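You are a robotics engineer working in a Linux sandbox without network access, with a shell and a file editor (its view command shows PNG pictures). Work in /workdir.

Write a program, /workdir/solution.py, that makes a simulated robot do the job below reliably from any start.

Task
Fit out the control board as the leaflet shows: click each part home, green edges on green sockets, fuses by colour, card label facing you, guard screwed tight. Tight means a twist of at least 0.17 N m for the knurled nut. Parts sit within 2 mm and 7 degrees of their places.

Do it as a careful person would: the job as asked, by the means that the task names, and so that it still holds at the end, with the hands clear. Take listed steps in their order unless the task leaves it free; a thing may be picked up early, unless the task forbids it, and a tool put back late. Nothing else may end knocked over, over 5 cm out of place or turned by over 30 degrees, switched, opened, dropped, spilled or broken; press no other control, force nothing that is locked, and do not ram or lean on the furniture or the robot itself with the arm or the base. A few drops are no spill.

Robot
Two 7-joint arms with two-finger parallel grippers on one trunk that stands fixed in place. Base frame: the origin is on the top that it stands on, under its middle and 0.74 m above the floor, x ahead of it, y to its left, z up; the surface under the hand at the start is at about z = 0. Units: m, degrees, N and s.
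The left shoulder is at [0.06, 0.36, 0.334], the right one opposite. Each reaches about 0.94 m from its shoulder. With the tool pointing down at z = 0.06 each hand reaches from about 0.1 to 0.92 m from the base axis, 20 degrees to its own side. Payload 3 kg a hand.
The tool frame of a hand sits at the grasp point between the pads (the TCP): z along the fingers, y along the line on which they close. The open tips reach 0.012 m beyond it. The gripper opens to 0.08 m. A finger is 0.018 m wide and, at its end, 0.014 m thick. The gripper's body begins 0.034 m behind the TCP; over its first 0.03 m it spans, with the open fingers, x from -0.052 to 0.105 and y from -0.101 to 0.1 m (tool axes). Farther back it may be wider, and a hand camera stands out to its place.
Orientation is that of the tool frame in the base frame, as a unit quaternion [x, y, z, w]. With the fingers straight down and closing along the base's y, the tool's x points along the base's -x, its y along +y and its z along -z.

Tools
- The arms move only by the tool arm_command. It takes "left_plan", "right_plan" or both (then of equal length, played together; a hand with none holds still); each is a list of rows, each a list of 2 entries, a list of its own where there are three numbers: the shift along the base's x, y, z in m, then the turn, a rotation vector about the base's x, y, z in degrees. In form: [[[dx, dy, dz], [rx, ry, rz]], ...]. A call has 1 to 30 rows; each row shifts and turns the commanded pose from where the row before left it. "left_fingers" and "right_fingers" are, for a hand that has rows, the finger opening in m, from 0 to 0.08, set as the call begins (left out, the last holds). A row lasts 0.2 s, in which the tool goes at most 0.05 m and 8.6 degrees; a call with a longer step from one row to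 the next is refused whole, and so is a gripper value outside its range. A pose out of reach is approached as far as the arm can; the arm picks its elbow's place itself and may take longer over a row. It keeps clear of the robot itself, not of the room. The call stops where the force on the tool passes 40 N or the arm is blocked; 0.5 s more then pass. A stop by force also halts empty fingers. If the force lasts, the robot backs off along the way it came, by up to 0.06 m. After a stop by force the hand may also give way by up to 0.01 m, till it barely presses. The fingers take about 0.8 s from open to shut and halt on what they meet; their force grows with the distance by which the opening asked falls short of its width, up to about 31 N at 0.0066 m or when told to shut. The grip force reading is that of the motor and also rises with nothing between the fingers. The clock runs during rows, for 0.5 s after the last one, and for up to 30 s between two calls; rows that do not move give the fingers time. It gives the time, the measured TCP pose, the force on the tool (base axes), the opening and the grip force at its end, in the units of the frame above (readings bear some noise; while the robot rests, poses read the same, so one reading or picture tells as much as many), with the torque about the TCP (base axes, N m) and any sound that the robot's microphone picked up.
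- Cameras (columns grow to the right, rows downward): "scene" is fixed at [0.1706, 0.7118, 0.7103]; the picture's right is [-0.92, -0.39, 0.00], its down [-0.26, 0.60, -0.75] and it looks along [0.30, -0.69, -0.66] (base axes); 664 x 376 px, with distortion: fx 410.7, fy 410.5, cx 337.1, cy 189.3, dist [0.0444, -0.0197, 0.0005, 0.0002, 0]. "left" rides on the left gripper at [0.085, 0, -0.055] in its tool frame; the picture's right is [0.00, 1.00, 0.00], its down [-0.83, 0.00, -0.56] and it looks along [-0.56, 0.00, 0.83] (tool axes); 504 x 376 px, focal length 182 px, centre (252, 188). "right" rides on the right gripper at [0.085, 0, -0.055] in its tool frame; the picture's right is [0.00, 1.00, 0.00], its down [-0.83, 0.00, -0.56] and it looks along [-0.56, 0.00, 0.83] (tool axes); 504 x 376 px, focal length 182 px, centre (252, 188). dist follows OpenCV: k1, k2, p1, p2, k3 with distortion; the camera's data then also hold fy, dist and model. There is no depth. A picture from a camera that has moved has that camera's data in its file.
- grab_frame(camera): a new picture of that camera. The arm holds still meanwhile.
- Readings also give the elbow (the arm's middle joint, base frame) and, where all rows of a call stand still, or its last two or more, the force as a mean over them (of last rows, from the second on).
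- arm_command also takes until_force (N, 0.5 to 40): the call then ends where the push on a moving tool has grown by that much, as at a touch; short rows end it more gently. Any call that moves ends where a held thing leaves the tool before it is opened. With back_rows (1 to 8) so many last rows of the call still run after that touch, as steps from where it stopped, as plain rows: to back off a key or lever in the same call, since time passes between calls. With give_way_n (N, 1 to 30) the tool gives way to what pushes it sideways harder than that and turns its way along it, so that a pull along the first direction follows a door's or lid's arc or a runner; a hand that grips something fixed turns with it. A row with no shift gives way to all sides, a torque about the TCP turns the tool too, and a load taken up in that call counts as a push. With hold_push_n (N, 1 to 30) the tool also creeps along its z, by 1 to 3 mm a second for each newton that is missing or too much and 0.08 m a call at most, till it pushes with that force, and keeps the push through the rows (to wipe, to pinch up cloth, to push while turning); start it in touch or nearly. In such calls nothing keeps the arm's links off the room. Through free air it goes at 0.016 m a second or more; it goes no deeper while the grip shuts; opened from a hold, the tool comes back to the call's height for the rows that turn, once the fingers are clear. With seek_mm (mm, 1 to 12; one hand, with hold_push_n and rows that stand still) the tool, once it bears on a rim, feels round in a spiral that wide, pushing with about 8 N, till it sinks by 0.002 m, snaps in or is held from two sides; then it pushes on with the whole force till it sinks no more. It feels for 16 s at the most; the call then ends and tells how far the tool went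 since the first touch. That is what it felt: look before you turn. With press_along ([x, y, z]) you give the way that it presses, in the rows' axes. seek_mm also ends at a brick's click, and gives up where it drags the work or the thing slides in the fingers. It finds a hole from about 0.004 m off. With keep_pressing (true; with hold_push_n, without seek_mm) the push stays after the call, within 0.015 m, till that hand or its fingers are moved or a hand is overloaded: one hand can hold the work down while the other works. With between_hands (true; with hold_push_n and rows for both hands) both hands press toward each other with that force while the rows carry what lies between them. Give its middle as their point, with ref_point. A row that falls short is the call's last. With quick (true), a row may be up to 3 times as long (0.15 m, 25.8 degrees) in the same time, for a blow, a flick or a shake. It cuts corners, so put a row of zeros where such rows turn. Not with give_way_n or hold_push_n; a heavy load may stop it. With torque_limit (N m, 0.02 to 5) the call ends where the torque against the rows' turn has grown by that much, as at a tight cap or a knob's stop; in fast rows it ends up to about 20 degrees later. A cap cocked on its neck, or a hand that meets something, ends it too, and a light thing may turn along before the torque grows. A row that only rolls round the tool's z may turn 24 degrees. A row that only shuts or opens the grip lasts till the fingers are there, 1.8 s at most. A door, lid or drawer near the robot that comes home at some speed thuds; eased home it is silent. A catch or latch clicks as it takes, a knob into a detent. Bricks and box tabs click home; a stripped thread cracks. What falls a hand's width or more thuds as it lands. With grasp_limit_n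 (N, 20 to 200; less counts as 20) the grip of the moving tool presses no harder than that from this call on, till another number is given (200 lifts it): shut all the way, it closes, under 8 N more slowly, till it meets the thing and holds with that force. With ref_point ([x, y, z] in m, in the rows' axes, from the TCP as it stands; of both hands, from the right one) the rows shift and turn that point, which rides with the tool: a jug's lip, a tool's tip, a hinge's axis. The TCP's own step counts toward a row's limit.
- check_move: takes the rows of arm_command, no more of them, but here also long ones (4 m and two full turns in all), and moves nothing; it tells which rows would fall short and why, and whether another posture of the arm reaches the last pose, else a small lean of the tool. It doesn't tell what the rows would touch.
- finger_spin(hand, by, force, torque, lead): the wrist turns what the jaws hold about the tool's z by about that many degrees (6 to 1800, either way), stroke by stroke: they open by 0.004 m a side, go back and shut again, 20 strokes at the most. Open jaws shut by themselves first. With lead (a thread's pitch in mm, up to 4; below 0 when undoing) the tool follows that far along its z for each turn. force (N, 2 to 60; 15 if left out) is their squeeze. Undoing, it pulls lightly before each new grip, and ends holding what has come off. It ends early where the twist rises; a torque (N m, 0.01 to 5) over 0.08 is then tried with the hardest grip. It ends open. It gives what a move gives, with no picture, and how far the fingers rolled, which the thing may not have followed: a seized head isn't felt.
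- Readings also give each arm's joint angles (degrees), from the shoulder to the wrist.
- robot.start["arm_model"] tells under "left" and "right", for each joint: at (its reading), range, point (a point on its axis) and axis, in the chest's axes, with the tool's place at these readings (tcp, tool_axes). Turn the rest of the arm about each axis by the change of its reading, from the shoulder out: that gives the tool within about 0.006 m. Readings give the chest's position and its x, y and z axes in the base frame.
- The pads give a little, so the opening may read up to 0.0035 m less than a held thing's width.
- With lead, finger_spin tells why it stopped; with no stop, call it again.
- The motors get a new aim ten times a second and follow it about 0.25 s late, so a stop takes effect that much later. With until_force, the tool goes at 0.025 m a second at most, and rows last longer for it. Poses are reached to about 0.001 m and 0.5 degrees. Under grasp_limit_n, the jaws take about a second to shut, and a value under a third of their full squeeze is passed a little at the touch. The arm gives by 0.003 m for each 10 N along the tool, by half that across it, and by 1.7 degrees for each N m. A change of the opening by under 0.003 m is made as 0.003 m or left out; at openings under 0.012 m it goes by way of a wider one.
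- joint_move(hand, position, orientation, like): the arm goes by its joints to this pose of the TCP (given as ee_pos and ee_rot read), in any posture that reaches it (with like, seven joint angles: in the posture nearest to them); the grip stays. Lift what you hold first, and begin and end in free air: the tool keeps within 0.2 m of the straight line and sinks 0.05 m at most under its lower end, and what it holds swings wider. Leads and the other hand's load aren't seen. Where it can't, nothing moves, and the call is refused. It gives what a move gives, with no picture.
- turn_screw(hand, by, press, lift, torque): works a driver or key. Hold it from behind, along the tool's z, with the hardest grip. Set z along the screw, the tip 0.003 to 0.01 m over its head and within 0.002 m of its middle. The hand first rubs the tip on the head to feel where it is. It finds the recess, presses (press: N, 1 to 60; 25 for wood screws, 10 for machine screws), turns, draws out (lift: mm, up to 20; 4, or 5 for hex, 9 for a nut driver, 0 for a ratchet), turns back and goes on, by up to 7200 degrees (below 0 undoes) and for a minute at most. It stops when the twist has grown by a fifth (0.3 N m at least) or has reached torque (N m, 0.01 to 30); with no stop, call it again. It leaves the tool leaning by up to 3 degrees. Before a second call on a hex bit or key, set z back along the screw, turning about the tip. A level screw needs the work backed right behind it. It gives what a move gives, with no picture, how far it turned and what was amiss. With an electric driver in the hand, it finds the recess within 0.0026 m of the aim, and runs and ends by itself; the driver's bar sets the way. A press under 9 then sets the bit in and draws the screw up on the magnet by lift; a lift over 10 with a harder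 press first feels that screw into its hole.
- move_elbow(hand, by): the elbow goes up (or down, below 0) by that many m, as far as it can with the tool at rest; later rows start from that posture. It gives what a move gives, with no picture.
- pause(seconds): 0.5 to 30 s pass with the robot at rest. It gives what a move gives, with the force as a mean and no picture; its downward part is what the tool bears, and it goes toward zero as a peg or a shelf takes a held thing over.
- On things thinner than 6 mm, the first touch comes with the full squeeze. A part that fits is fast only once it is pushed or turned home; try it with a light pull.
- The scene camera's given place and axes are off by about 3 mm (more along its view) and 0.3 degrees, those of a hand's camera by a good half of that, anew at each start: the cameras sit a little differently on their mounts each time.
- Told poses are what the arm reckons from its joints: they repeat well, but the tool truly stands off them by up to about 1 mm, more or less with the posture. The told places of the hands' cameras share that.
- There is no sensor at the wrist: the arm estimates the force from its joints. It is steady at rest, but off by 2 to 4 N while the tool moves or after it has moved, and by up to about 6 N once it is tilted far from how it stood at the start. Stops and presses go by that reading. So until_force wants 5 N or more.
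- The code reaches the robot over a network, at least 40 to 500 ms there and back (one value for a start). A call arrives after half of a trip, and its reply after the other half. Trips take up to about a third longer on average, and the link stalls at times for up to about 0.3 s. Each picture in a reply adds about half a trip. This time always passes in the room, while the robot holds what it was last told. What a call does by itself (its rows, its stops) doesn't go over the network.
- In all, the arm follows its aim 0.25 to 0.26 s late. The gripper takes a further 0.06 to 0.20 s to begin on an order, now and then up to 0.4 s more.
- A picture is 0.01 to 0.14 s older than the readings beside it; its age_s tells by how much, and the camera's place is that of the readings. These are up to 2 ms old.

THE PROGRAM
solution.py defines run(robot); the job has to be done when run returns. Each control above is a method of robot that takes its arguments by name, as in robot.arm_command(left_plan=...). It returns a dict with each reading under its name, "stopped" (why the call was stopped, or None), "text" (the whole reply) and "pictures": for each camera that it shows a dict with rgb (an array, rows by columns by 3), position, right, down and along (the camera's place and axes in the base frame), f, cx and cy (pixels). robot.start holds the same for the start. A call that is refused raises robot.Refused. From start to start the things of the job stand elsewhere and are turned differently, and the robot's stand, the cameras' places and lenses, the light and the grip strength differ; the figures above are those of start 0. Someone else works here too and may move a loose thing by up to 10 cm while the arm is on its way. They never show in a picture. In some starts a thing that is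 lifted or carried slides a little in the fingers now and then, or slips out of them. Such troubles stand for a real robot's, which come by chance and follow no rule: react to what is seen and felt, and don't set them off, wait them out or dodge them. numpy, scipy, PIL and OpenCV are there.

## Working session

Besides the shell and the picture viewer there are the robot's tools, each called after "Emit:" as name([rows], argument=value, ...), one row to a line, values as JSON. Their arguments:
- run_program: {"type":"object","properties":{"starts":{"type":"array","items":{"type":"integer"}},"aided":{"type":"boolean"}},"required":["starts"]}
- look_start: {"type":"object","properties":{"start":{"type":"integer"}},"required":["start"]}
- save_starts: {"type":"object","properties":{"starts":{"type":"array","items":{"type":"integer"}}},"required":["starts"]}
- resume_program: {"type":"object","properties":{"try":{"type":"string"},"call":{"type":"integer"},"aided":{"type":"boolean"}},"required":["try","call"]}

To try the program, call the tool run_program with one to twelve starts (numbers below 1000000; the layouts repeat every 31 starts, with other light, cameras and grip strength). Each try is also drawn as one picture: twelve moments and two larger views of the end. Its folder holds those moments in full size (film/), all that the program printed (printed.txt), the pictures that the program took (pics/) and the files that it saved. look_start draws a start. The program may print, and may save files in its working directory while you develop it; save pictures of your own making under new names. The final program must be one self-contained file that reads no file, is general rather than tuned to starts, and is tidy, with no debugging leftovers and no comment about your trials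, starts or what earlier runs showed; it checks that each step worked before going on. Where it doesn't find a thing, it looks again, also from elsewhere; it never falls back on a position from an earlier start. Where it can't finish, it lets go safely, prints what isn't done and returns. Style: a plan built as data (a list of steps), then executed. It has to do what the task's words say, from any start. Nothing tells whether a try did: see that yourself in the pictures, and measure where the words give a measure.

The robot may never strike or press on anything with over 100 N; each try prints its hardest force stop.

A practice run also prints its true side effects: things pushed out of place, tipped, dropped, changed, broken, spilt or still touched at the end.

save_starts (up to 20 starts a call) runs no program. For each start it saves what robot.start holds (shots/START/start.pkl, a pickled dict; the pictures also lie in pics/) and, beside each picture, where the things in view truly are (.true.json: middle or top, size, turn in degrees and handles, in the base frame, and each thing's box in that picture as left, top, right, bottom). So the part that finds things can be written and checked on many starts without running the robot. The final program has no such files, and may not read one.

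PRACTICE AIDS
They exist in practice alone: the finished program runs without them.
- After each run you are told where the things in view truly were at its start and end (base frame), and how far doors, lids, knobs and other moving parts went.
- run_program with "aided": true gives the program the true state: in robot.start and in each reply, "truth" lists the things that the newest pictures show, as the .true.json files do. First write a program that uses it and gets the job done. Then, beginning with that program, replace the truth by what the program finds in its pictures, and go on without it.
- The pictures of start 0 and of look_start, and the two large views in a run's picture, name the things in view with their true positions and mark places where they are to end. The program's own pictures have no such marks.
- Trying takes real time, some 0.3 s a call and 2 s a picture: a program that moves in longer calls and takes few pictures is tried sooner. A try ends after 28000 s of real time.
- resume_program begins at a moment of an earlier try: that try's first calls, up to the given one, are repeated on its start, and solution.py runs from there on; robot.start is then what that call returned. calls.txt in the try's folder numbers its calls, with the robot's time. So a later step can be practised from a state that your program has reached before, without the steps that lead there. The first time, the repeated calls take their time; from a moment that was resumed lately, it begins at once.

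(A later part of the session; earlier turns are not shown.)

```bash
cd /workdir && cat src/d_models.py src/f_table.py
```

```text
# ---------------------------------------------------------------- the things (millimetres, z up from the table)

PCB_TOP, SOCKET_TOP, CARD_SLOT_TOP, POST_TOP, STUD_TOP = 14.6, 23.1, 28.6, 46, 62


def socket(material, x, y, outer, inner, top=SOCKET_TOP, sides=None):
    inside, outside = rectangle(x, y, *inner), rectangle(x, y, *outer)
    body = tube(sides or material, outside, inside, PCB_TOP, top - 0.2) + box('slot', x, y, *inner, PCB_TOP, PCB_TOP + 1)
    return body + tube(material, outside, inside, top - 0.2, top)


def socket_pair(x, y, apart):
    return joined(*[socket(colour, x, y + side * apart / 2, (23.1, 5.2), (20.7, 2.4))
                    for colour, side in (('green', 1), ('black', -1))])


DRIVER_YS = [-56, -28, 0, 28, 56]
FRONT_X, MODULE_Y, BLUE_Y, YELLOW_Y, CARD_Y, POST_Y = -58, -8, 72, 38, -62, 85
BOARD_MESH = joined(
    box('white', -28, 0, 135.2, 209.6, 0, 3.2), box('red', -28, 0, 120, 196, 13, PCB_TOP),
    box('black', -29, -29, 13.8, 13.8, PCB_TOP, 16), box('white', -30, -47, 4, 10, PCB_TOP, 17.3),
    *[socket_pair(0, y, 12.7) + rod('steel', 24, y, 7, PCB_TOP, 20.7) for y in DRIVER_YS],
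    socket_pair(FRONT_X, MODULE_Y, 22.9),
    socket('blue', FRONT_X, BLUE_Y, (10, 24.4), (3.2, 16.7)), socket('yellow', FRONT_X, YELLOW_Y, (10, 24.4), (3.2, 16.7)),
    socket('white', FRONT_X, CARD_Y, (8, 30.2), (4.3, 26.2), CARD_SLOT_TOP, 'mirror'),
    *[rod('mirror', 0, y, 10.2, PCB_TOP, POST_TOP - 0.2, 6) + rod('brass', 0, y, 10.2, POST_TOP - 0.2, POST_TOP, 6)
      + rod('steel', 0, y, 6, POST_TOP, STUD_TOP) + box('white', -28, np.sign(y) * 116, 23.2, 21.6, 0, 3.2)
      for y in (-POST_Y, POST_Y)])
BOARD_BLOCKS = [
    block(-28, 0, 136, 256, 0, 3), block(-28, 0, 120, 196, 0, 16), block(0, 0, 24, 130, 0, SOCKET_TOP),
    block(24, 0, 8, 120, 0, 20.7), block(FRONT_X, MODULE_Y, 24, 29, 0, SOCKET_TOP), block(FRONT_X, 55, 10, 59, 0, SOCKET_TOP),
    block(FRONT_X, CARD_Y, 8, 30.2, 0, CARD_SLOT_TOP), *[block(0, y, 0, 0, 0, STUD_TOP, 5) for y in (-POST_Y, POST_Y)]]

RACK_FLOOR = 4.8
RACK_SLOTS = [(-50, 17, 12.5), (0, 17, 12.5), (50, 26, 18)]          # x, length, top
RACK_MESH = joined(box('white', 0, 0, 150, 32, 0, RACK_FLOOR), *[
    tube('white', rectangle(x, 0, long + 6, 10), rectangle(x, 0, long, 3), RACK_FLOOR, top, 'slot')
    for x, long, top in RACK_SLOTS])
RACK_BLOCKS = [block(0, 0, 150, 32, 0, RACK_FLOOR)] + [block(x, 0, long + 6, 10, 0, top) for x, long, top in RACK_SLOTS]

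LEAFLET_FACE = at(-96.5, 0, 0, Ry(30))          # its z runs up the sheet, which leans away
LEAFLET_MESH = box('white', 1, 0, 2, 420, 0, 306).placed(LEAFLET_FACE) + box('white', 76, 0, 41, 420, 0, 265)
LEAFLET_BLOCKS = placed([block(22, 0, 56, 440, 0, 312)], LEAFLET_FACE) + [block(76, 0, 60, 440, 0, 270)]
LEAFLET_PICTURES = [(136, 224, 100, 55), (0, 220, 82, 42), (-155, 217, 88, 45), (139, 130, 110, 55), (19, 130, 95, 52),
                    (-135, 125, 66, 32), (136, 34, 66, 32), (0, 48, 98, 50), (-135, 43, 98, 55)]

STAND_MESH = joined(
    rod('black', 0, 0, 98, 0, 70, 12), box('black', -28, 0, 186, 48, 70, 104), rod('black', 0, 0, 50, 104, 500),
    *[rod('white', 50, y, 170, 0, 420, 12) + box('white', -20, y, 150, 190, 0, 20) for y in (-360, 360)])
MAST_BLOCKS = [block(0, 0, 0, 0, 0, 84, 50), block(-28, 0, 186, 48, 84, 104), block(0, 0, 0, 0, 0, 1000, 27)]
BASE_BLOCKS = [b for y in (-360, 360) for b in (block(20, y, 80, 0, 0, 140, 72), block(-20, y, 150, 190, 0, 20),
                                                block(60, y, 0, 0, 140, 400, 70))]


def pin_rows(apart):
    """The green and the black pin row of a plug-in part."""
    return joined(*[
        joined(box(colour, x, 0, 2.6, 20.4, 6, 8.2), box(colour, x, 0, 2.5, 20.4, 10.2, 12.1),
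               *[box('pin', x, (i - 3.5) * 2.54, 0.9, 0.9, 0, 6) for i in range(8)])
        for colour, x in (('green', -apart / 2), ('black', apart / 2))])


def fuse_mesh(colour):
    return joined(box(colour, 0, 0, 18, 4, 6.4, 17), box(colour, 0, 0, 19, 5.2, 17, 19.4),
                  *[box('steel', x, 0, 5.3, 0.8, 0, 6.4) for x in (-4.7, 4.7)])


DRIVER_MESH = joined(
    pin_rows(12.7), box('white', 0, 0, 15.2, 20.6, 8.2, 10.2), box('mint', -7.65, 0, 0.1, 20.4, 8.2, 10.2),
    box('blue', 0, 0, 9, 13.2, 10.2, 13.8), *[box('blue', 0, i * 3, 9, 1.2, 13.8, 23.9) for i in range(-2, 3)])
MODULE_MESH = joined(pin_rows(22.9), box('navy', 0, 0, 25.4, 32, 8.2, 10.2), box('steel', 0, -3, 17, 16.2, 10.2, 12.7))
CARD_MESH = box('black', 0, 0, 24, 2.1, 0, 32) + box('label', 0, -1.1, 21, 0.1, 8.5, 30.5)
NUT_MESH = joined(*[tube('brass', circle(0, 0, wide, 16), circle(0, 0, 6.1, 16), z0, z1, 'slot')
                    for wide, z0, z1 in ((12, 0, 4.5), (23.8, 4.5, 14.3))])
GUARD_MESH = joined(
    *[box('teal', 0, y, 155, 4.5, 0, 10) for y in (-16.75, 16.75)],
    *[box('teal', x, 0, 3.7, 29, 0, 10) for x in (-75.65, -42.5, -14.2, 14.2, 42.5, 75.65)],
    *[tube('teal', circle(x, 0, 22.6), circle(x, 0, 7.5), 0, 10) for x in (-POST_Y, POST_Y)])


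CAMERA = at(85, 0, -55, np.array([[0, 1, 0], [-0.827, 0, -0.5622], [-0.5622, 0, 0.827]]).T)     # in the tool frame


def pads_mesh(opening):
    return joined(*[box('pad', 0, side * (opening / 2 / MM + 7), 18, 14, -7, 11) for side in (-1, 1)])


def knuckles_mesh(opening):
    """The rest of what a hand's camera sees of that hand, in the tool frame."""
    return joined(box('white', 0, 0, 42, 200, -90, -34),
                  *[box('white', 0, side * (opening / 2 / MM + 16), 20, 21, -36, -7) for side in (-1, 1)])


def hand_blocks(opening):
    """The fingers, body, camera, camera mount and flange, in the tool frame."""
    gap = opening / 2 / MM
    fingers = [block(0, side * (gap + out), 18, thick, z0, z1) for side in (-1, 1)
               for out, thick, z0, z1 in ((7, 14, -7, 12), (12, 16, -20, -7), (17, 20, -36, -20))]
    body = [block(0, 0, 48, 204, -66, -33), block(0, 0, 62, 204, -106, -62), block(0, 0, 96, 96, -160, -104)]
    return fingers + body + placed([block(0, 0, 48, 48, -28, 2)], CAMERA) + [block(55, 0, 70, 46, -95, -58), block(-37, 0, 30, 44, -90, -41)]


@dataclass(eq=False)
class Grasp:
    """The tool's pose in a part's frame, and the part's width between the jaws."""
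    pose: Pose
    width: float
    cost: float = 0.0


def grasp(tcp, along, camera, width, cost=0.0):
    """A grasp with the fingers pointing along one axis and the camera standing out toward another."""
    return Grasp(at(*tcp, np.array([camera, np.cross(along, camera), along]).T), width * MM, cost)


def grasps_from_above(z, width, yaws=(0, 180), tilts=(0,), pivot=0):
    """Grasps with the TCP at the height z, closing along the part's y, leaning about a point that far below it."""
    return [Grasp(at(0, 0, z - pivot, Rz(yaw) @ Ry(tilt) @ DOWN).backed(pivot * MM), width * MM, abs(tilt))
            for yaw in yaws for tilt in tilts]


def grasps_from_beside(axis, reach, z, width, lean=0):
    """Grasps of a part's lower end from either side, which leave its top to the other hand."""
    c, s = np.cos(np.radians(lean)), np.sin(np.radians(lean))
    return [grasp(out * reach + z * Z, s * Z - c * out, -c * Z - s * out, width) for out in (axis, -axis)]


def grasps_from_below(axis, z, width):
    return [grasp(z * Z, Z, side * np.cross(axis, Z), width, 20) for side in (1, -1)]


@dataclass(eq=False)
class Kind:
    """A kind of thing. A part's frame has z up from its lower end as it sits on the board."""
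    name: str
    mesh: Mesh
    rests: list                                     # (way it can lie, degrees after which it looks the same again)
    fitting: list = field(default_factory=list)     # grasps in which it can be put in its place
    passing: list = field(default_factory=list)     # grasps from which the other hand can take it in one of those
    yaws: tuple = (0,)                              # the turns with which it fits its place
    blocks: list = None

    def __post_init__(self):
        self.corners = np.unique(self.mesh.quads.reshape(-1, 3), axis=0)
        self.middle = (self.corners.min(0) + self.corners.max(0)) / 2
        self.blocks = self.blocks or [Block(Pose(self.middle), np.ptp(self.corners, axis=0) / 2)]

    def settled(self, R):
        """The attitude in which it comes to rest from R."""
        up = max((rest[2] for rest, _ in self.rests), key=lambda up: up @ R[2])
        return R @ turn_by(np.degrees(np.arccos(min(up @ R[2], 1))) * unit(np.cross(up, R[2]))) if up @ R[2] > 0.85 else R

    def lying(self, R, spot, level=0.0):
        """Its pose when it rests at that level, turned by R, with its middle over the spot."""
        x, y = np.asarray(spot[:2]) - (R @ self.middle)[:2]
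        return Pose((x, y, level - (self.corners @ R[2]).min()), R)


ROUND = tuple(range(0, 360, 15))

DRIVER = Kind(
    'stepper driver', DRIVER_MESH,
    [(R, 360) for R in (Ry(105) @ Rz(180), Ry(105), UPRIGHT, Rx(180), Rx(105), Rx(-105))],
    grasps_from_above(26.5, 12.5),
    grasps_from_beside(X, 7.2, 3.4, 20.4) + grasps_from_beside(Y, 6, 1.8, 15.2, 5) + grasps_from_below(Y, 0.4, 20.4))
BLUE_FUSE, YELLOW_FUSE = (Kind(
    colour + ' fuse', fuse_mesh(colour), [(Rx(87), 360), (UPRIGHT, 180), (Ry(88), 360)],
    grasps_from_above(25, 4.6), grasps_from_beside(Y, 10.4, 1.6, 17.5, 5) + grasps_from_beside(X, 7, 2, 4.6),
    (0, 180))
    for colour in ('blue', 'yellow'))
MODULE = Kind(
    'wireless module', MODULE_MESH, [(R, 360) for R in (UPRIGHT, Rx(180), Ry(88), Ry(-88))],
    grasps_from_above(17.7, 31.6), grasps_from_below(X, 0, 25.6))
CARD = Kind(
    'memory card', CARD_MESH, [(Rx(90), 180), (Rx(-90), 360)],
    grasps_from_above(31.2, 2.1, tilts=(0, -15, 15, -30), pivot=4), grasps_from_beside(Y, 12, 7, 24, 3))
GUARD = Kind('guard', GUARD_MESH, [(UPRIGHT, 180)], grasps_from_above(14.5, 37.6), yaws=(0, 180))
NUT = Kind('knurled nut', NUT_MESH, [(UPRIGHT, 1), (Ry(90), 180)], grasps_from_above(14.5, 24.6, ROUND),
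           blocks=[block(0, 0, 0, 0, 0, 14, 12.4)])
SMALL_KINDS = [DRIVER, BLUE_FUSE, YELLOW_FUSE, MODULE, NUT]
BOARD = Kind('board', BOARD_MESH, [(UPRIGHT, 360)], blocks=BOARD_BLOCKS)
RACK = Kind('rack', RACK_MESH, [(UPRIGHT, 180)], blocks=RACK_BLOCKS)
LEAFLET = Kind('leaflet', LEAFLET_MESH, [(UPRIGHT, 360)], blocks=LEAFLET_BLOCKS)


@dataclass(eq=False)
class Thing:
    kind: Kind
    pose: Pose
    share: float = 1.0          # of the edges round it that its model explains
    amount: float = 0.0

    @property
    def mesh(self):
        return self.kind.mesh.placed(self.pose)

    @property
    def blocks(self):
        return placed(self.kind.blocks, self.pose)

    @property
    def middle(self):
        return self.pose @ self.kind.middle

    @property
    def merit(self):
        """The evidence for it, marked down unless it lies in its usual way."""
        return self.amount * (1.0 if self.pose.R[2] @ self.kind.rests[0][0][2] > 0.9 else 0.85)


# ---------------------------------------------------------------- what is on the table

TABLE_TOP = [block(400, 0, 2000, 4000, -100, 0)]
UNSEEN = [block(400, -1120, 1600, 1000, 0, 280), block(400, 1200, 1600, 1000, 0, 280)]
BEFORE_LOOKING = [block(750, 0, 400, 1400, 0, 265), block(400, 0, 2000, 4000, 0, 120)]


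def clutter_blocks(views, plan, unexplained, tile=20):
    """Blocks round the other things on the table, as high as the pictures allow them to be."""
    points = plan.point_at(pixel_grid(plan), 0)
    opinions = [((grown(coloured(view) | (view.seen[..., 0] < -0.55), 1) * 2 - 1) * view.clear).astype(np.float32)
                for view in views]
    heights = np.zeros(unexplained.shape)
    for z in np.arange(0.01, 0.16, 0.015):
        votes = np.array([sampled(opinion, view.project(points + z * Z)) for view, opinion in zip(views, opinions)])
        heights[unexplained & (votes.min(0) > -0.5) & ((votes > 0.5).sum(0) > 1)] = z
    blocks = []
    for row, column in itertools.product(*[range(0, size, tile) for size in heights.shape]):
        part = np.s_[row:row + tile, column:column + tile]
        solid = points[part][heights[part] > 0] / MM
        if len(solid) > 8:
            middle, span = (solid.min(0) + solid.max(0)) / 2, np.ptp(solid, axis=0) + 4
            blocks.append(block(*middle[:2], *span[:2], 0, heights[part].max() / MM + 12))
    return blocks


class Table:
    """What is known of the things on the table."""

    def __init__(self):
        self.leaflet = self.board = self.rack = None
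        self.loose, self.seated, self.clutter = [], [], BEFORE_LOOKING

    def things(self, without=None):
        known = (self.leaflet, self.board, self.rack, *self.seated, *self.loose)
        return [thing for thing in known if thing and thing is not without]

    def blocks(self, without=None):
        near = [b for thing in self.things(without) for b in thing.blocks]
        return MAST_BLOCKS + BASE_BLOCKS + UNSEEN + self.clutter + near

    def prepare(self, view):
        """Gives the view its contrast against the bare table."""
        view.seen, view.clear = contrast(view, STAND_MESH + self.leaflet.mesh)
        return view

    def support(self, spot):
        """The level on which a part at the spot lies, and the mesh that bears it."""
        if self.rack and (abs(self.rack.pose.inverse() @ spot)[:2] < (0.08, 0.022)).all():
            return RACK_FLOOR * MM, self.rack.mesh
        return 0.0, NOTHING

    def survey(self, views, wanted):
        """Finds the board, the leaflet, the rack and the wanted parts, and takes all else for clutter."""
        self.leaflet = Thing(LEAFLET, find_leaflet(views))
        plan = plan_view([self.prepare(view) for view in views])
        odd = coloured(plan) & plan.clear
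        self.board = self.board or believed(find_large(views, plan, BOARD, 8))
        self.loose = []
        if not self.board:
            return
        plan.clear &= ~covered(plan, self.board.mesh, 3)
        if GUARD in wanted and (guard := believed(find_large(views, plan, GUARD, 6))):
            self.loose.append(guard)
            plan.clear &= ~covered(plan, guard.mesh, 2)
        wide = cv2.morphologyEx((odd & plan.clear).astype(np.uint8), cv2.MORPH_OPEN, np.ones((22, 3), np.uint8))
        plan.clear &= ~grown(wide, 10)
        self.rack = believed(find_large(views, plan, RACK, 6))
        if CARD in wanted and (card := self.find_card(views, plan)):
            self.loose.append(card)
        kinds = [kind for kind in SMALL_KINDS if kind in wanted]
        found = self.recognise(views, kinds, small_spots(plan, odd & plan.clear)) if kinds else []
        for kind in kinds:
            self.loose += [thing for thing in found if thing.kind is kind][:wanted.count(kind)]
        known = covered(plan, joined(*[thing.mesh for thing in self.things() if thing.kind is not LEAFLET]), 8)
        wall = placed([block(640, 0, 1000, 4000, 0, 1000)], Pose(self.leaflet.pose.p))
        self.clutter = clutter_blocks(views, plan, grown(odd & ~known, 4) & ~known) + wall

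    def recognise(self, views, kinds, spots):
        """The parts at the spots, the surest first."""
        found = [believed(recognised(near, kinds, spot, *self.support(spot))) for spot in spots
                 if (near := best_views(views, spot, 3))]
        kept = []
        for thing in sorted(filter(None, found), key=lambda thing: -thing.share):
            if all(norm(thing.middle - other.middle) > 0.01 for other in kept):
                kept.append(thing)
        return kept

    def find_card(self, views, plan):
        """The card, standing in the rack or else lying on the table."""
        if self.rack and (card := believed(card_in_rack(best_views(views, self.rack.middle, 4), self.rack))):
            return card
        striking = (abs(plan.seen[..., 0]) > 0.45) & plan.clear & ~grown(coloured(plan), 4)
        striking &= ~covered(plan, self.rack.mesh if self.rack else NOTHING, 4)
        return next(iter(self.recognise(views, [CARD], small_spots(plan, striking))), None)

    def free_spots(self, origin, count):
        """Places on the bare table with room for a part and the fingers round it, the handiest first."""
        spots = np.array(list(itertools.product(np.arange(0.16, 0.50, 0.02), np.arange(-0.42, 0.43, 0.02), [0.0])))
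        spots = spots[clearances(np.c_[spots, np.full(len(spots), 0.042)][:, None], self.blocks()) > 0]
        kept = []
        for spot in sorted(spots, key=lambda spot: norm(spot - (0.34, 0, 0)) + 0.3 * norm(spot - origin)):
            if len(kept) < count and all(norm(spot - other) > 0.07 for other in kept):
                kept.append(spot)
        return kept


def believed(thing):
    """The thing, if its model explains enough of the edges round it. The board and the rack bear much else."""
    return thing if thing and thing.share > (0.15 if thing.kind in (BOARD, RACK) else 0.35) else None
```

```bash
cd /workdir && cat src/b_render.py src/e_seeing.py
```

```text
# ---------------------------------------------------------------- meshes and model fitting

COLOURS = {                                   # as seen on a top face, over the table's own colour
    'table': (1.0, 1.0, 1.0), 'red': (1.05, 0.25, 0.27), 'black': (0.25, 0.23, 0.22), 'green': (0.40, 0.98, 0.42),
    'blue': (0.42, 0.60, 1.28), 'yellow': (1.55, 1.45, 0.48), 'brass': (1.18, 0.95, 0.40), 'white': (1.5, 1.5, 1.5),
    'steel': (1.3, 1.33, 1.4), 'teal': (0.15, 0.80, 0.75), 'navy': (0.62, 0.64, 0.95), 'slot': (0.3, 0.25, 0.2),
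    'pad': (0.4, 0.4, 0.4), 'label': (1.6, 1.6, 1.6), 'pin': (1.45, 1.30, 0.75), 'mirror': (0.9, 0.3, 0.18),
    'mint': (0.75, 1.25, 0.75)}
MATERIALS = list(COLOURS)
FACINGS = np.vstack([np.eye(3), -np.eye(3)])


class Mesh:
    """Convex quads, each with a label for its material and for the way it faces."""

    def __init__(self, quads, labels):
        self.quads, self.labels = quads, labels

    def __add__(self, other):
        return Mesh(np.vstack([self.quads, other.quads]), np.r_[self.labels, other.labels])

    def placed(self, pose):
        return Mesh(pose @ self.quads, self.labels)

    @property
    def normals(self):
        q = self.quads
        n = np.cross(q[:, 2] - q[:, 0], q[:, 3] - q[:, 1])
        return n / np.linalg.norm(n, axis=1, keepdims=True)


NOTHING = Mesh(np.zeros((0, 4, 3)), np.zeros(0, int))


def joined(*meshes):
    return sum(meshes, NOTHING)


def faces(material, quads):
    mesh = Mesh(np.array(quads, float) * MM, None)
    mesh.labels = 6 * MATERIALS.index(material) + np.argmax(mesh.normals @ FACINGS.T + 1e-6 * np.arange(6), axis=1)
    return mesh


def walls(outline, z0, z1):
    return [[(*a, z0), (*b, z0), (*b, z1), (*a, z1)] for a, b in zip(outline, np.roll(outline, -1, 0))]


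def rectangle(x, y, long_x, long_y):
    return np.array([[-1, -1], [1, -1], [1, 1], [-1, 1]]) * [long_x / 2, long_y / 2] + [x, y]


def circle(x, y, diameter, sides=12):
    a = np.arange(sides) * 2 * np.pi / sides
    return np.stack([np.cos(a), np.sin(a)], 1) * diameter / 2 + [x, y]


def box(material, x, y, long_x, long_y, z0, z1):
    outline = rectangle(x, y, long_x, long_y)
    lids = [[(*c, z1) for c in outline], [(*c, z0) for c in outline[::-1]]]
    return faces(material, walls(outline, z0, z1) + lids)


def tube(material, outer, inner, z0, z1, lining=None):
    """A prism with a hole through it."""
    rings = list(zip(outer, np.roll(outer, -1, 0), np.roll(inner, -1, 0), inner))
    lids = [[(*c, z1) for c in ring] for ring in rings] + [[(*c, z0) for c in ring[::-1]] for ring in rings]
    return faces(material, walls(outer, z0, z1) + lids) + faces(lining or material, walls(inner[::-1], z0, z1))


def rod(material, x, y, diameter, z0, z1, sides=8):
    outline = circle(x, y, diameter, sides)
    top = [[(*c, z1) for c in outline[[0, i, i + 1, i + 2]]] for i in range(1, sides - 2, 2)]
    return faces(material, walls(outline, z0, z1) + top)


class View:
    """A picture, over the table's own colour, with its camera and whatever stands in its way."""

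    def __init__(self, image, p, R, f, centre, blocker=NOTHING):
        self.image, self.p, self.R, self.f, self.centre = image, p, R, f, np.asarray(centre, float)
        self.size = np.array(image.shape[1::-1])
        self.whole = np.zeros(2, int), self.size
        self.blocker = blocker

    def project(self, points):
        c = (points - self.p) @ self.R.T
        return self.centre + self.f * c[..., :2] / np.maximum(c[..., 2:], 1e-3)

    def point_at(self, pixels, z):
        """Where the rays through these pixels meet the level z."""
        xy = (np.asarray(pixels) - self.centre) / self.f
        rays = np.concatenate([xy, np.ones_like(xy[..., :1])], -1) @ self.R
        return self.p + rays * (z - self.p[2]) / np.minimum(rays[..., 2:], -1e-3)

    def window(self, mesh, margin):
        pixels = self.project(mesh.quads.reshape(-1, 3))
        low = np.clip(np.floor(pixels.min(0)) - margin, 0, self.size).astype(int)
        high = np.clip(np.ceil(pixels.max(0)) + margin, 0, self.size).astype(int)
        return low, high

    def crop(self, window):
        (u0, v0), (u1, v1) = window
        return self.image[v0:v1, u0:u1]

    def render(self, mesh, window, fine=1):
        """The label of the nearest face at each sample of the window; 0 where there is none."""
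        low, high = window
        size = (high - low) * fine
        xs, ys = [((low[i] + (np.arange(size[i]) + 0.5) / fine - self.centre[i]) / self.f).astype(np.float32)
                  for i in (0, 1)]
        V = (mesh.quads - self.p) @ self.R.T
        normals = np.cross(V[:, 2] - V[:, 0], V[:, 3] - V[:, 1])
        offsets = (normals * V[:, 0]).sum(1) - 1e-18
        planes = np.concatenate([np.cross(np.roll(V, -1, 1), V), (normals / offsets[:, None])[:, None]], 1)
        planes = planes.astype(np.float32)
        pixels = (self.project(mesh.quads) - low) * fine
        first = np.clip(pixels.min(1), 0, size).astype(int)
        last = np.clip(pixels.max(1) + 1, 0, size).astype(int)
        labels = np.zeros(size[::-1], np.int32)
        nearness = np.zeros(size[::-1], np.float32)
        for i in np.flatnonzero((offsets < 0) & (last > first).all(1)):
            rows, columns = slice(first[i, 1], last[i, 1]), slice(first[i, 0], last[i, 0])
            a = planes[i, :, :, None]
            t = (a[:, 0] * xs[columns])[:, None] + (a[:, 1] * ys[rows] + a[:, 2])[:, :, None]
            hit = (t[:4].min(0) >= 0) & (t[4] > nearness[rows, columns])
            np.copyto(nearness[rows, columns], t[4], where=hit)
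            np.copyto(labels[rows, columns], mesh.labels[i], where=hit)
        return labels


def expected_colours(mesh):
    """The colour that each label should show, darker the less its faces look upward."""
    colours = np.repeat(np.array(list(COLOURS.values()), np.float32), 6, axis=0)
    shade = np.ones(len(colours), np.float32)
    shade[mesh.labels] = 0.55 + 0.45 * mesh.normals[:, 2].clip(-0.3)
    return colours * shade[:, None]


def blurred(image, sigma):
    return cv2.GaussianBlur(image, (0, 0), sigma) if sigma else image


def shrunk(image, fine):
    return cv2.resize(image, (image.shape[1] // fine, image.shape[0] // fine), interpolation=cv2.INTER_AREA)


def grown(mask, pixels):
    kernel = cv2.getStructuringElement(cv2.MORPH_ELLIPSE, (2 * pixels + 1,) * 2)
    return cv2.dilate(mask.astype(np.uint8), kernel) > 0


OPPONENT = np.array([[0.35, 0.35, 0.35], [0.7, -0.7, 0], [0.4, 0.4, -0.8]], np.float32)
LENS_BLUR = 0.55


class Comparison:
    """One picture against a model and its surroundings, edge by edge, with the model's colours fitted to it."""

    def __init__(self, view, mesh, context, scale, fine):
        self.view, self.context, self.scale, self.fine = view, context, scale, fine
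        self.window = view.window(mesh, int(4 + 3 * scale))
        self.usable = (self.window[1] - self.window[0]).min() > 4
        if self.usable:
            self.mask = grown(view.render(mesh, self.window) > 0, int(2 + 1.5 * scale))
            hidden = view.render(mesh + Mesh(view.blocker.quads, 0 * view.blocker.labels - 1), self.window) < 0
            self.mask &= ~grown(hidden, int(1 + scale))
            self.usable = self.mask.sum() > 30
        if self.usable:
            self.seen = self.edges(view.crop(self.window) @ OPPONENT.T, 0)
            self.misfit = self.fit_colours(mesh + context)

    def edges(self, image, lens=LENS_BLUR):
        image = blurred(image, np.hypot(self.scale, lens))
        return (image - blurred(image, 2.0 + 1.5 * self.scale))[self.mask]

    def fit_colours(self, mesh):
        """Fits each label's colour, within reason, and returns what is left unexplained."""
        labels = self.view.render(mesh, self.window, self.fine)
        self.colours = expected_colours(mesh) @ OPPONENT.T
        behind = self.mask & (labels[::self.fine, ::self.fine] == 0)
        if behind.any():
            self.colours[0] = OPPONENT @ np.median(self.view.crop(self.window)[behind], 0)
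        shown = np.flatnonzero(np.bincount(labels.ravel()))
        basis = np.stack([self.edges(shrunk((labels == k).astype(np.float32), self.fine)) for k in shown], 1)
        guess = basis @ self.colours[shown]
        prior = self.colours[shown] * np.clip((guess * self.seen).sum() / ((guess * guess).sum() + 1e-9), 0.5, 1.5)
        energy = (basis * basis).sum(0)
        stiffness = 0.15 * energy + 0.01 * energy.mean() + 1e-4
        self.weights = np.ones(len(basis), np.float32)
        for _ in range(2):
            weighted = basis.T * self.weights
            change = np.linalg.solve(weighted @ basis + np.diag(stiffness), weighted @ (self.seen - basis @ prior))
            self.residual = self.seen - basis @ (prior + change)
            errors = (self.residual ** 2).sum(1)
            self.noise = errors.mean() + 1e-9
            self.weights = 1 / (1 + errors / (3 * self.noise))
        self.colours[shown] = prior + change
        return errors.sum() + stiffness @ (change ** 2).sum(1)

    def predicted(self, mesh):
        image = np.take(self.colours, self.view.render(mesh + self.context, self.window, self.fine), axis=0)
        return self.edges(shrunk(image, self.fine))


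def fit_model(views, build, spread, steps, scales, fine=3, context=NOTHING):
    """Finds the offsets x at which the mesh build(x) lies on the pictures.

    spread tells how far each offset is expected to go, and steps moves it by about half a pixel.
    Returns x, and the share and the amount of the edges there that only the mesh explains."""
    x = np.zeros(len(spread))
    for scale in scales:
        compared = [Comparison(view, build(x), context, scale, min(fine, 2) if scale > 1 else fine) for view in views]
        compared = [c for c in compared if c.usable]
        if not compared:
            return x, 0.0, 0.0
        H = np.diag(1 / np.square(spread))
        g = -H @ x
        nudged = [(build(x + step), build(x - step), 2 * step.sum()) for step in np.diag(steps)]
        for c in compared:
            J = np.stack([(c.predicted(ahead) - c.predicted(behind)).ravel() / span for ahead, behind, span in nudged])
            weighted = J * np.repeat(c.weights, 3) / (c.noise * 6 * (1 + scale ** 2))
            H, g = H + weighted @ J.T, g + weighted @ c.residual.ravel()
        change = np.linalg.solve(H, g)
        x = x + 1.2 * change / max(1, np.abs(change / steps).max() / (3 + 3 * scale))
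    without = sum(c.fit_colours(context) for c in compared)
    amount = without - sum(c.misfit for c in compared)
    return x, amount / without, amount


def mount_shift(pictures):
    """How far a hand's camera sits off its told place, in its own axes, from where it sees the open pads."""
    grey = np.max([picture['rgb'].mean(2) for picture in pictures], 0).astype(np.float32)
    kernel = np.ones((21, 21), np.uint8)
    middles = []
    for left in (125, 299):
        patch = cv2.resize(grey[222:302, left:left + 80], None, fx=4, fy=4)
        dark = (patch < np.percentile(patch, [15, 50]).mean()).astype(np.uint8)
        _, blobs, stats, _ = cv2.connectedComponentsWithStats(cv2.morphologyEx(dark, cv2.MORPH_OPEN, kernel))
        dark = (blobs == 1 + np.argmax(stats[1:, 4])).astype(np.uint8)
        rim = (2 * patch < cv2.erode(patch, kernel) + cv2.dilate(patch, kernel)) & (cv2.dilate(dark, kernel) > 0)
        rows, columns = np.nonzero(rim | (cv2.erode(dark, kernel[:13, :13]) > 0))
        middles.append([left + (columns.mean() + 0.5) / 4, 222 + (rows.mean() + 0.5) / 4])
    first = pictures[0]
    rays = (np.array(middles) - [first['cx'], first['cy']]) / first['f']
    seen = np.r_[rays.mean(0), 1] * PAD_SPAN / (rays[1, 0] - rays[0, 0])
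    return np.clip(PAD_MIDDLE - seen, -6 * MM, 6 * MM)


PAD_SPAN = 90 * MM                                      # between the open pads' middles
PAD_MIDDLE = np.array([0.0, 38.1, 94.5]) * MM           # their mean place in the camera's axes


# ---------------------------------------------------------------- finding things

TABLE_LOW, TABLE_HIGH = np.array([0.0, -0.60]), np.array([0.72, 0.68])                         # the part that is searched


def table_colour(pictures):
    return np.median(np.vstack([picture['rgb'][:240:4, ::4].reshape(-1, 3) for picture in pictures]), 0)


def hand_view(picture, opening, mount, white):
    """A hand camera's picture as a View. It also bears the tool's pose and the jaws' opening."""
    u, _, vt = np.linalg.svd([picture['right'], picture['down'], picture['along']])
    R = u @ vt
    tool = Pose(picture['position'], R.T) @ CAMERA.inverse()
    view = View((picture['rgb'] / white).astype(np.float32), picture['position'] + R.T @ mount, R, picture['f'],
                (picture['cx'], picture['cy']), (pads_mesh(opening) + knuckles_mesh(opening)).placed(tool))
    view.tool, view.opening = tool, opening
    return view


def contrast(view, others):
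    """How each pixel differs from the bare table round it, in opponent colours, and where nothing is in the way."""
    clear = ~grown(view.render(view.blocker + others, view.whole) > 0, 4)
    table = np.ones_like(view.image)
    for tint, low, high, sigma in ((0.16, 0.5, 1.5, 40), (0.10, 0.72, 1.13, 14)):
        ratio = view.image / table
        plain = np.ptp(ratio, axis=2) / ratio.mean(2).clip(0.05) < tint
        weight = (clear & plain & (ratio.mean(2) > low) & (ratio.mean(2) < high)).astype(np.float32)[..., None]
        sums = cv2.resize(blurred(shrunk(np.dstack([view.image * weight, weight]), 4), sigma / 4), tuple(view.size))
        table = (sums[..., :3] + 0.02 * table) / (sums[..., 3:] + 0.02)
    return (view.image / table - 1) @ OPPONENT.T * clear[..., None], clear


def sampled(image, pixels):
    pixels = (pixels - 0.5).astype(np.float32)
    return cv2.remap(image, pixels[..., 0], pixels[..., 1], cv2.INTER_LINEAR)


def best_first(things):
    return sorted(things, key=lambda thing: -thing.merit)


def matches(view, kinds, spot, reach, level=0.0, step=18, fine=2):
    """Every kind, rest and turn at its best place within reach (pixels) of the spot, the best first."""
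    width = 0.007 * view.f / norm(view.p - spot)
    seen = (view.seen - blurred(view.seen, width)) * view.clear[..., None]
    seen = cv2.copyMakeBorder(seen, reach, reach, reach, reach, cv2.BORDER_CONSTANT)
    found = []
    for kind in kinds:
        for rest, period in kind.rests:
            for yaw in range(0, period, step):
                thing = Thing(kind, kind.lying(Rz(yaw) @ rest, spot, level))
                mesh, middle = thing.mesh, thing.middle
                low, high = window = view.window(mesh, int(1.5 * width))
                if (high - low).min() < 5:
                    continue
                colours = (expected_colours(mesh) - 1) @ OPPONENT.T
                template = shrunk(np.take(colours, view.render(mesh, window, fine), axis=0), fine)
                template = blurred(template, LENS_BLUR) - blurred(template, width)
                around = seen[low[1]:high[1] + 2 * reach, low[0]:high[0] + 2 * reach]
                _, overlap, _, place = cv2.minMaxLoc(cv2.matchTemplate(around, template, cv2.TM_CCORR))
                energy = float((template ** 2).sum()) + 1e-6
                gain = np.clip(overlap / energy, 0.5, 1.2)
                moved = view.point_at(view.project(middle) + np.array(place) - reach, middle[2])
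                found.append(Thing(kind, thing.pose.shifted(moved - middle), amount=gain * (2 * overlap - gain * energy)))
    return best_first(found)


GREENS = [MATERIALS.index('green'), MATERIALS.index('mint')]
LYING = (8, 8, 0.5, 15)                 # how far a fit may go: mm along x, y, z, then degrees about z, x, y
LEANING = (8, 8, 3, 15, 8, 8)


def refined(views, thing, spread=LYING, scales=(1.6, 1.0, 0.6, 0.6), fine=3, context=NOTHING):
    """The thing fitted to the pictures."""
    middle = thing.middle
    pixel = min(norm(view.p - middle) / view.f for view in views)
    turn = np.degrees(pixel / np.linalg.norm(thing.kind.corners - thing.kind.middle, axis=1).max())

    def posed(x):
        R = turn_by(np.r_[x[4:], 0]) @ Rz(x[3]) if len(x) > 4 else Rz(x[3])
        return Pose(middle + x[:3] * MM, R) @ thing.pose.shifted(-middle)

    steps = np.array([pixel / MM] * 3 + [turn] * 3)[:len(spread)] * 0.6
    x, share, amount = fit_model(views, lambda x: thing.kind.mesh.placed(posed(x)), spread, steps, scales, fine, context)
    return Thing(thing.kind, posed(x), share, amount)


def refined_in_hand(view, load, context=NOTHING):
    """The load, which can only slide and swing between the pads, fitted to its own hand's picture."""
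    bare = View(view.image, view.p, view.R, view.f, view.centre, knuckles_mesh(view.opening).placed(view.tool))
    swing = np.degrees(0.4 * MM / np.linalg.norm(load.pose @ load.kind.corners, axis=1).max())

    def posed(x):
        return Pose(x[:3] * MM, Ry(x[3])) @ load.pose

    x, share, amount = fit_model(
        [bare], lambda x: load.kind.mesh.placed(view.tool @ posed(x)), (1, 0.3, 1.3, 1), np.array([0.4, 0.4, 0.4, swing]),
        (2.5, 1.6, 1.0, 0.6, 0.6), context=context + pads_mesh(view.opening).placed(view.tool))
    return Thing(load.kind, posed(x), share, amount)


def green_fit(view, thing):
    """How much greener the picture is at the thing's green edge, and less green at its black one, than half way."""
    mesh = thing.mesh
    window = view.window(mesh, 1)
    if (window[1] - window[0]).min() < 3:
        return 0.0
    materials = view.render(mesh + Mesh(view.blocker.quads, 0 * view.blocker.labels), window, 2) // 6
    sides = shrunk(np.isin(materials, GREENS) - np.float32(materials == MATERIALS.index('black')), 2)
    red, green, blue = view.crop(window).transpose(2, 0, 1)
    return float((sides * np.clip((green - np.maximum(red, blue)) / (green + 0.1) - 0.15, -0.15, 0.15)).sum())


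def right_way_round(views, thing):
    """The thing, or else the thing turned about, if the pictures show its green edge on the other side."""
    twin = replace(thing, pose=thing.pose @ Pose(R=Rz(180)))
    keyed = thing.kind in (DRIVER, MODULE)
    return twin if keyed and sum(green_fit(view, twin) - green_fit(view, thing) for view in views) > 2 else thing


def distinct(things, count):
    """The first few of the things that aren't near copies of one before them."""
    kept = []
    for thing in things:
        if not any(other.kind is thing.kind and norm(turn_between(other.pose.R, thing.pose.R)) < 25
                   and norm(other.middle - thing.middle) < 0.012 for other in kept):
            kept.append(thing)
        if len(kept) == count:
            break
    return kept


def best_views(views, point, count):
    """The pictures that show the point largest, with nothing of the hand before it."""
    def shows(view):
        u, v = view.project(point).astype(int)
        return 8 < u < view.size[0] - 8 and 8 < v < view.size[1] - 8 and view.clear[v - 6:v + 7, u - 6:u + 7].all()

    return sorted(filter(shows, views), key=lambda view: norm(view.p - point))[:count]


def find_leaflet(views):
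    """The leaflet's pose, from the red pictures printed on it."""
    y, z = np.meshgrid(np.arange(-203, 210, 14), np.arange(7, 306, 14))
    red = np.any([(abs(y - py) < wide / 2) & (abs(z - pz) < high / 2) for py, pz, wide, high in LEAFLET_PICTURES], 0)
    points = LEAFLET_FACE @ (np.stack([0 * y, y, z], -1).reshape(-1, 3) * MM)
    weights = red.ravel() - red.mean()
    maps = []
    for view in views:
        redness = (view.image[..., 0] - view.image[..., 1:].max(2)) / (view.image[..., 0] + 0.2)
        maps.append(np.clip(redness * 6 - 0.5, 0, 1) * ~grown(view.render(view.blocker, view.whole) > 0, 3))
    best = np.array([[0.60, 0.05, 0.0]])
    for spans, counts, sigma, keep in (((0.15, 0.45, 30), (13, 31, 11), 4, 25), ((0.012, 0.015, 3), (5, 3, 3), 2, 4),
                                       ((0.004, 0.008, 1.5), (5, 5, 5), 1.5, 1)):
        around = list(itertools.product(*[np.linspace(-s, s, n) for s, n in zip(spans, counts)]))
        tries = (best[:, None] + around).reshape(-1, 3)
        world = (points @ Rz(tries[:, 2]).transpose(0, 2, 1) + (tries * [1, 1, 0])[:, None]).astype(np.float32)
        scores = sum(sampled(blurred(red_map, sigma), view.project(world)) @ weights for view, red_map in zip(views, maps))
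        best = tries[np.argsort(-scores)[:keep]]
    return Pose(best[0] * [1, 1, 0], Rz(best[0, 2]))


def pixel_grid(view):
    return np.dstack(np.meshgrid(*map(np.arange, view.size))) + 0.5


def plan_view(views):
    """The pictures merged into one from straight above, two millimetres to the pixel."""
    size = np.round((TABLE_HIGH - TABLE_LOW)[::-1] / 0.002).astype(int)
    middle = (TABLE_HIGH + TABLE_LOW) / 2
    plan = View(np.zeros((size[1], size[0], 3), np.float32), np.r_[middle, 20.0], np.array([[0, 1.0, 0], [1, 0, 0], [0, 0, -1]]),
                20 / 0.002, size / 2)
    points = plan.point_at(pixel_grid(plan), 0.007)
    layers = np.array([sampled(view.seen, view.project(points)) for view in views])
    weights = np.array([(sampled(view.clear.astype(np.float32), view.project(points)) > 0.99)
                        / np.linalg.norm(points - view.p, axis=2) ** 6 for view in views])
    plan.seen = ((layers * weights[..., None]).sum(0) / (weights.sum(0)[..., None] + 1e-9)).astype(np.float32)
    plan.clear = weights.sum(0) > 0
    return plan


def find_large(views, plan, kind, step):
    """The one board, rack or guard anywhere on the table."""
    guesses = matches(plan, [kind], plan.p * [1, 1, 0], int(plan.size.max() // 2), step=step, fine=1)
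    fits = [refined(near, guess, scales=(2.5, 1.5, 0.8, 0.6), fine=2) for guess in distinct(guesses, 4)
            if (near := best_views(views, guess.middle, 2))]
    return max(fits, key=lambda thing: thing.share, default=None)


def coloured(view):
    return np.hypot(view.seen[..., 1], view.seen[..., 2]) > 0.13


def covered(view, mesh, margin):
    return grown(view.render(mesh, view.whole) > 0, margin)


def small_spots(view, mask):
    """The middles of the mask's patches that have about the size of a part."""
    merged = cv2.morphologyEx(mask.astype(np.uint8), cv2.MORPH_CLOSE, np.ones((3, 3), np.uint8))
    _, _, stats, middles = cv2.connectedComponentsWithStats(merged)
    spots = []
    for (_, _, wide, high, area), middle in zip(stats[1:], middles[1:]):
        spot = view.point_at(middle + 0.5, 0.007)
        pixel = norm(spot - view.p) / view.f / MM
        if area * pixel ** 2 > 35 and max(wide, high) * pixel < 62:
            spots.append(spot)
    return spots


def recognised(views, kinds, spot, level=0.0, context=NOTHING, reach=0.012):
    """What lies at the spot, and how, as far as the first two pictures suggest and all of them bear out."""
    spread = LEANING if level else LYING
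    guesses = []
    for kind in kinds:
        found = [matches(view, [kind], spot, int(reach * view.f / norm(view.p - spot)) + 1, level) for view in views[:2]]
        guesses += distinct(itertools.chain(*zip(*[distinct(some, 3) for some in found])), 3 if len(kinds) > 1 else 5)
    rough = best_first(refined(views[:2], guess, spread, (1.2, 0.8), 2, context) for guess in guesses)
    fits = best_first(refined(views, fit, spread, (0.8, 0.6, 0.6), 3, context) for fit in distinct(rough, 3))
    return right_way_round(views, fits[0]) if fits else None


def card_in_rack(views, rack):
    """The card upright in either end slot, its label to either side."""
    fits = [refined(views, Thing(CARD, pose @ at(50, 0, RACK_FLOOR, Rz(turn))), scales=(0.8, 0.6), context=RACK_MESH.placed(pose))
            for pose in (rack.pose, rack.pose @ Pose(R=Rz(180))) for turn in (0, 180)]
    return max(fits, key=lambda thing: thing.amount)
```

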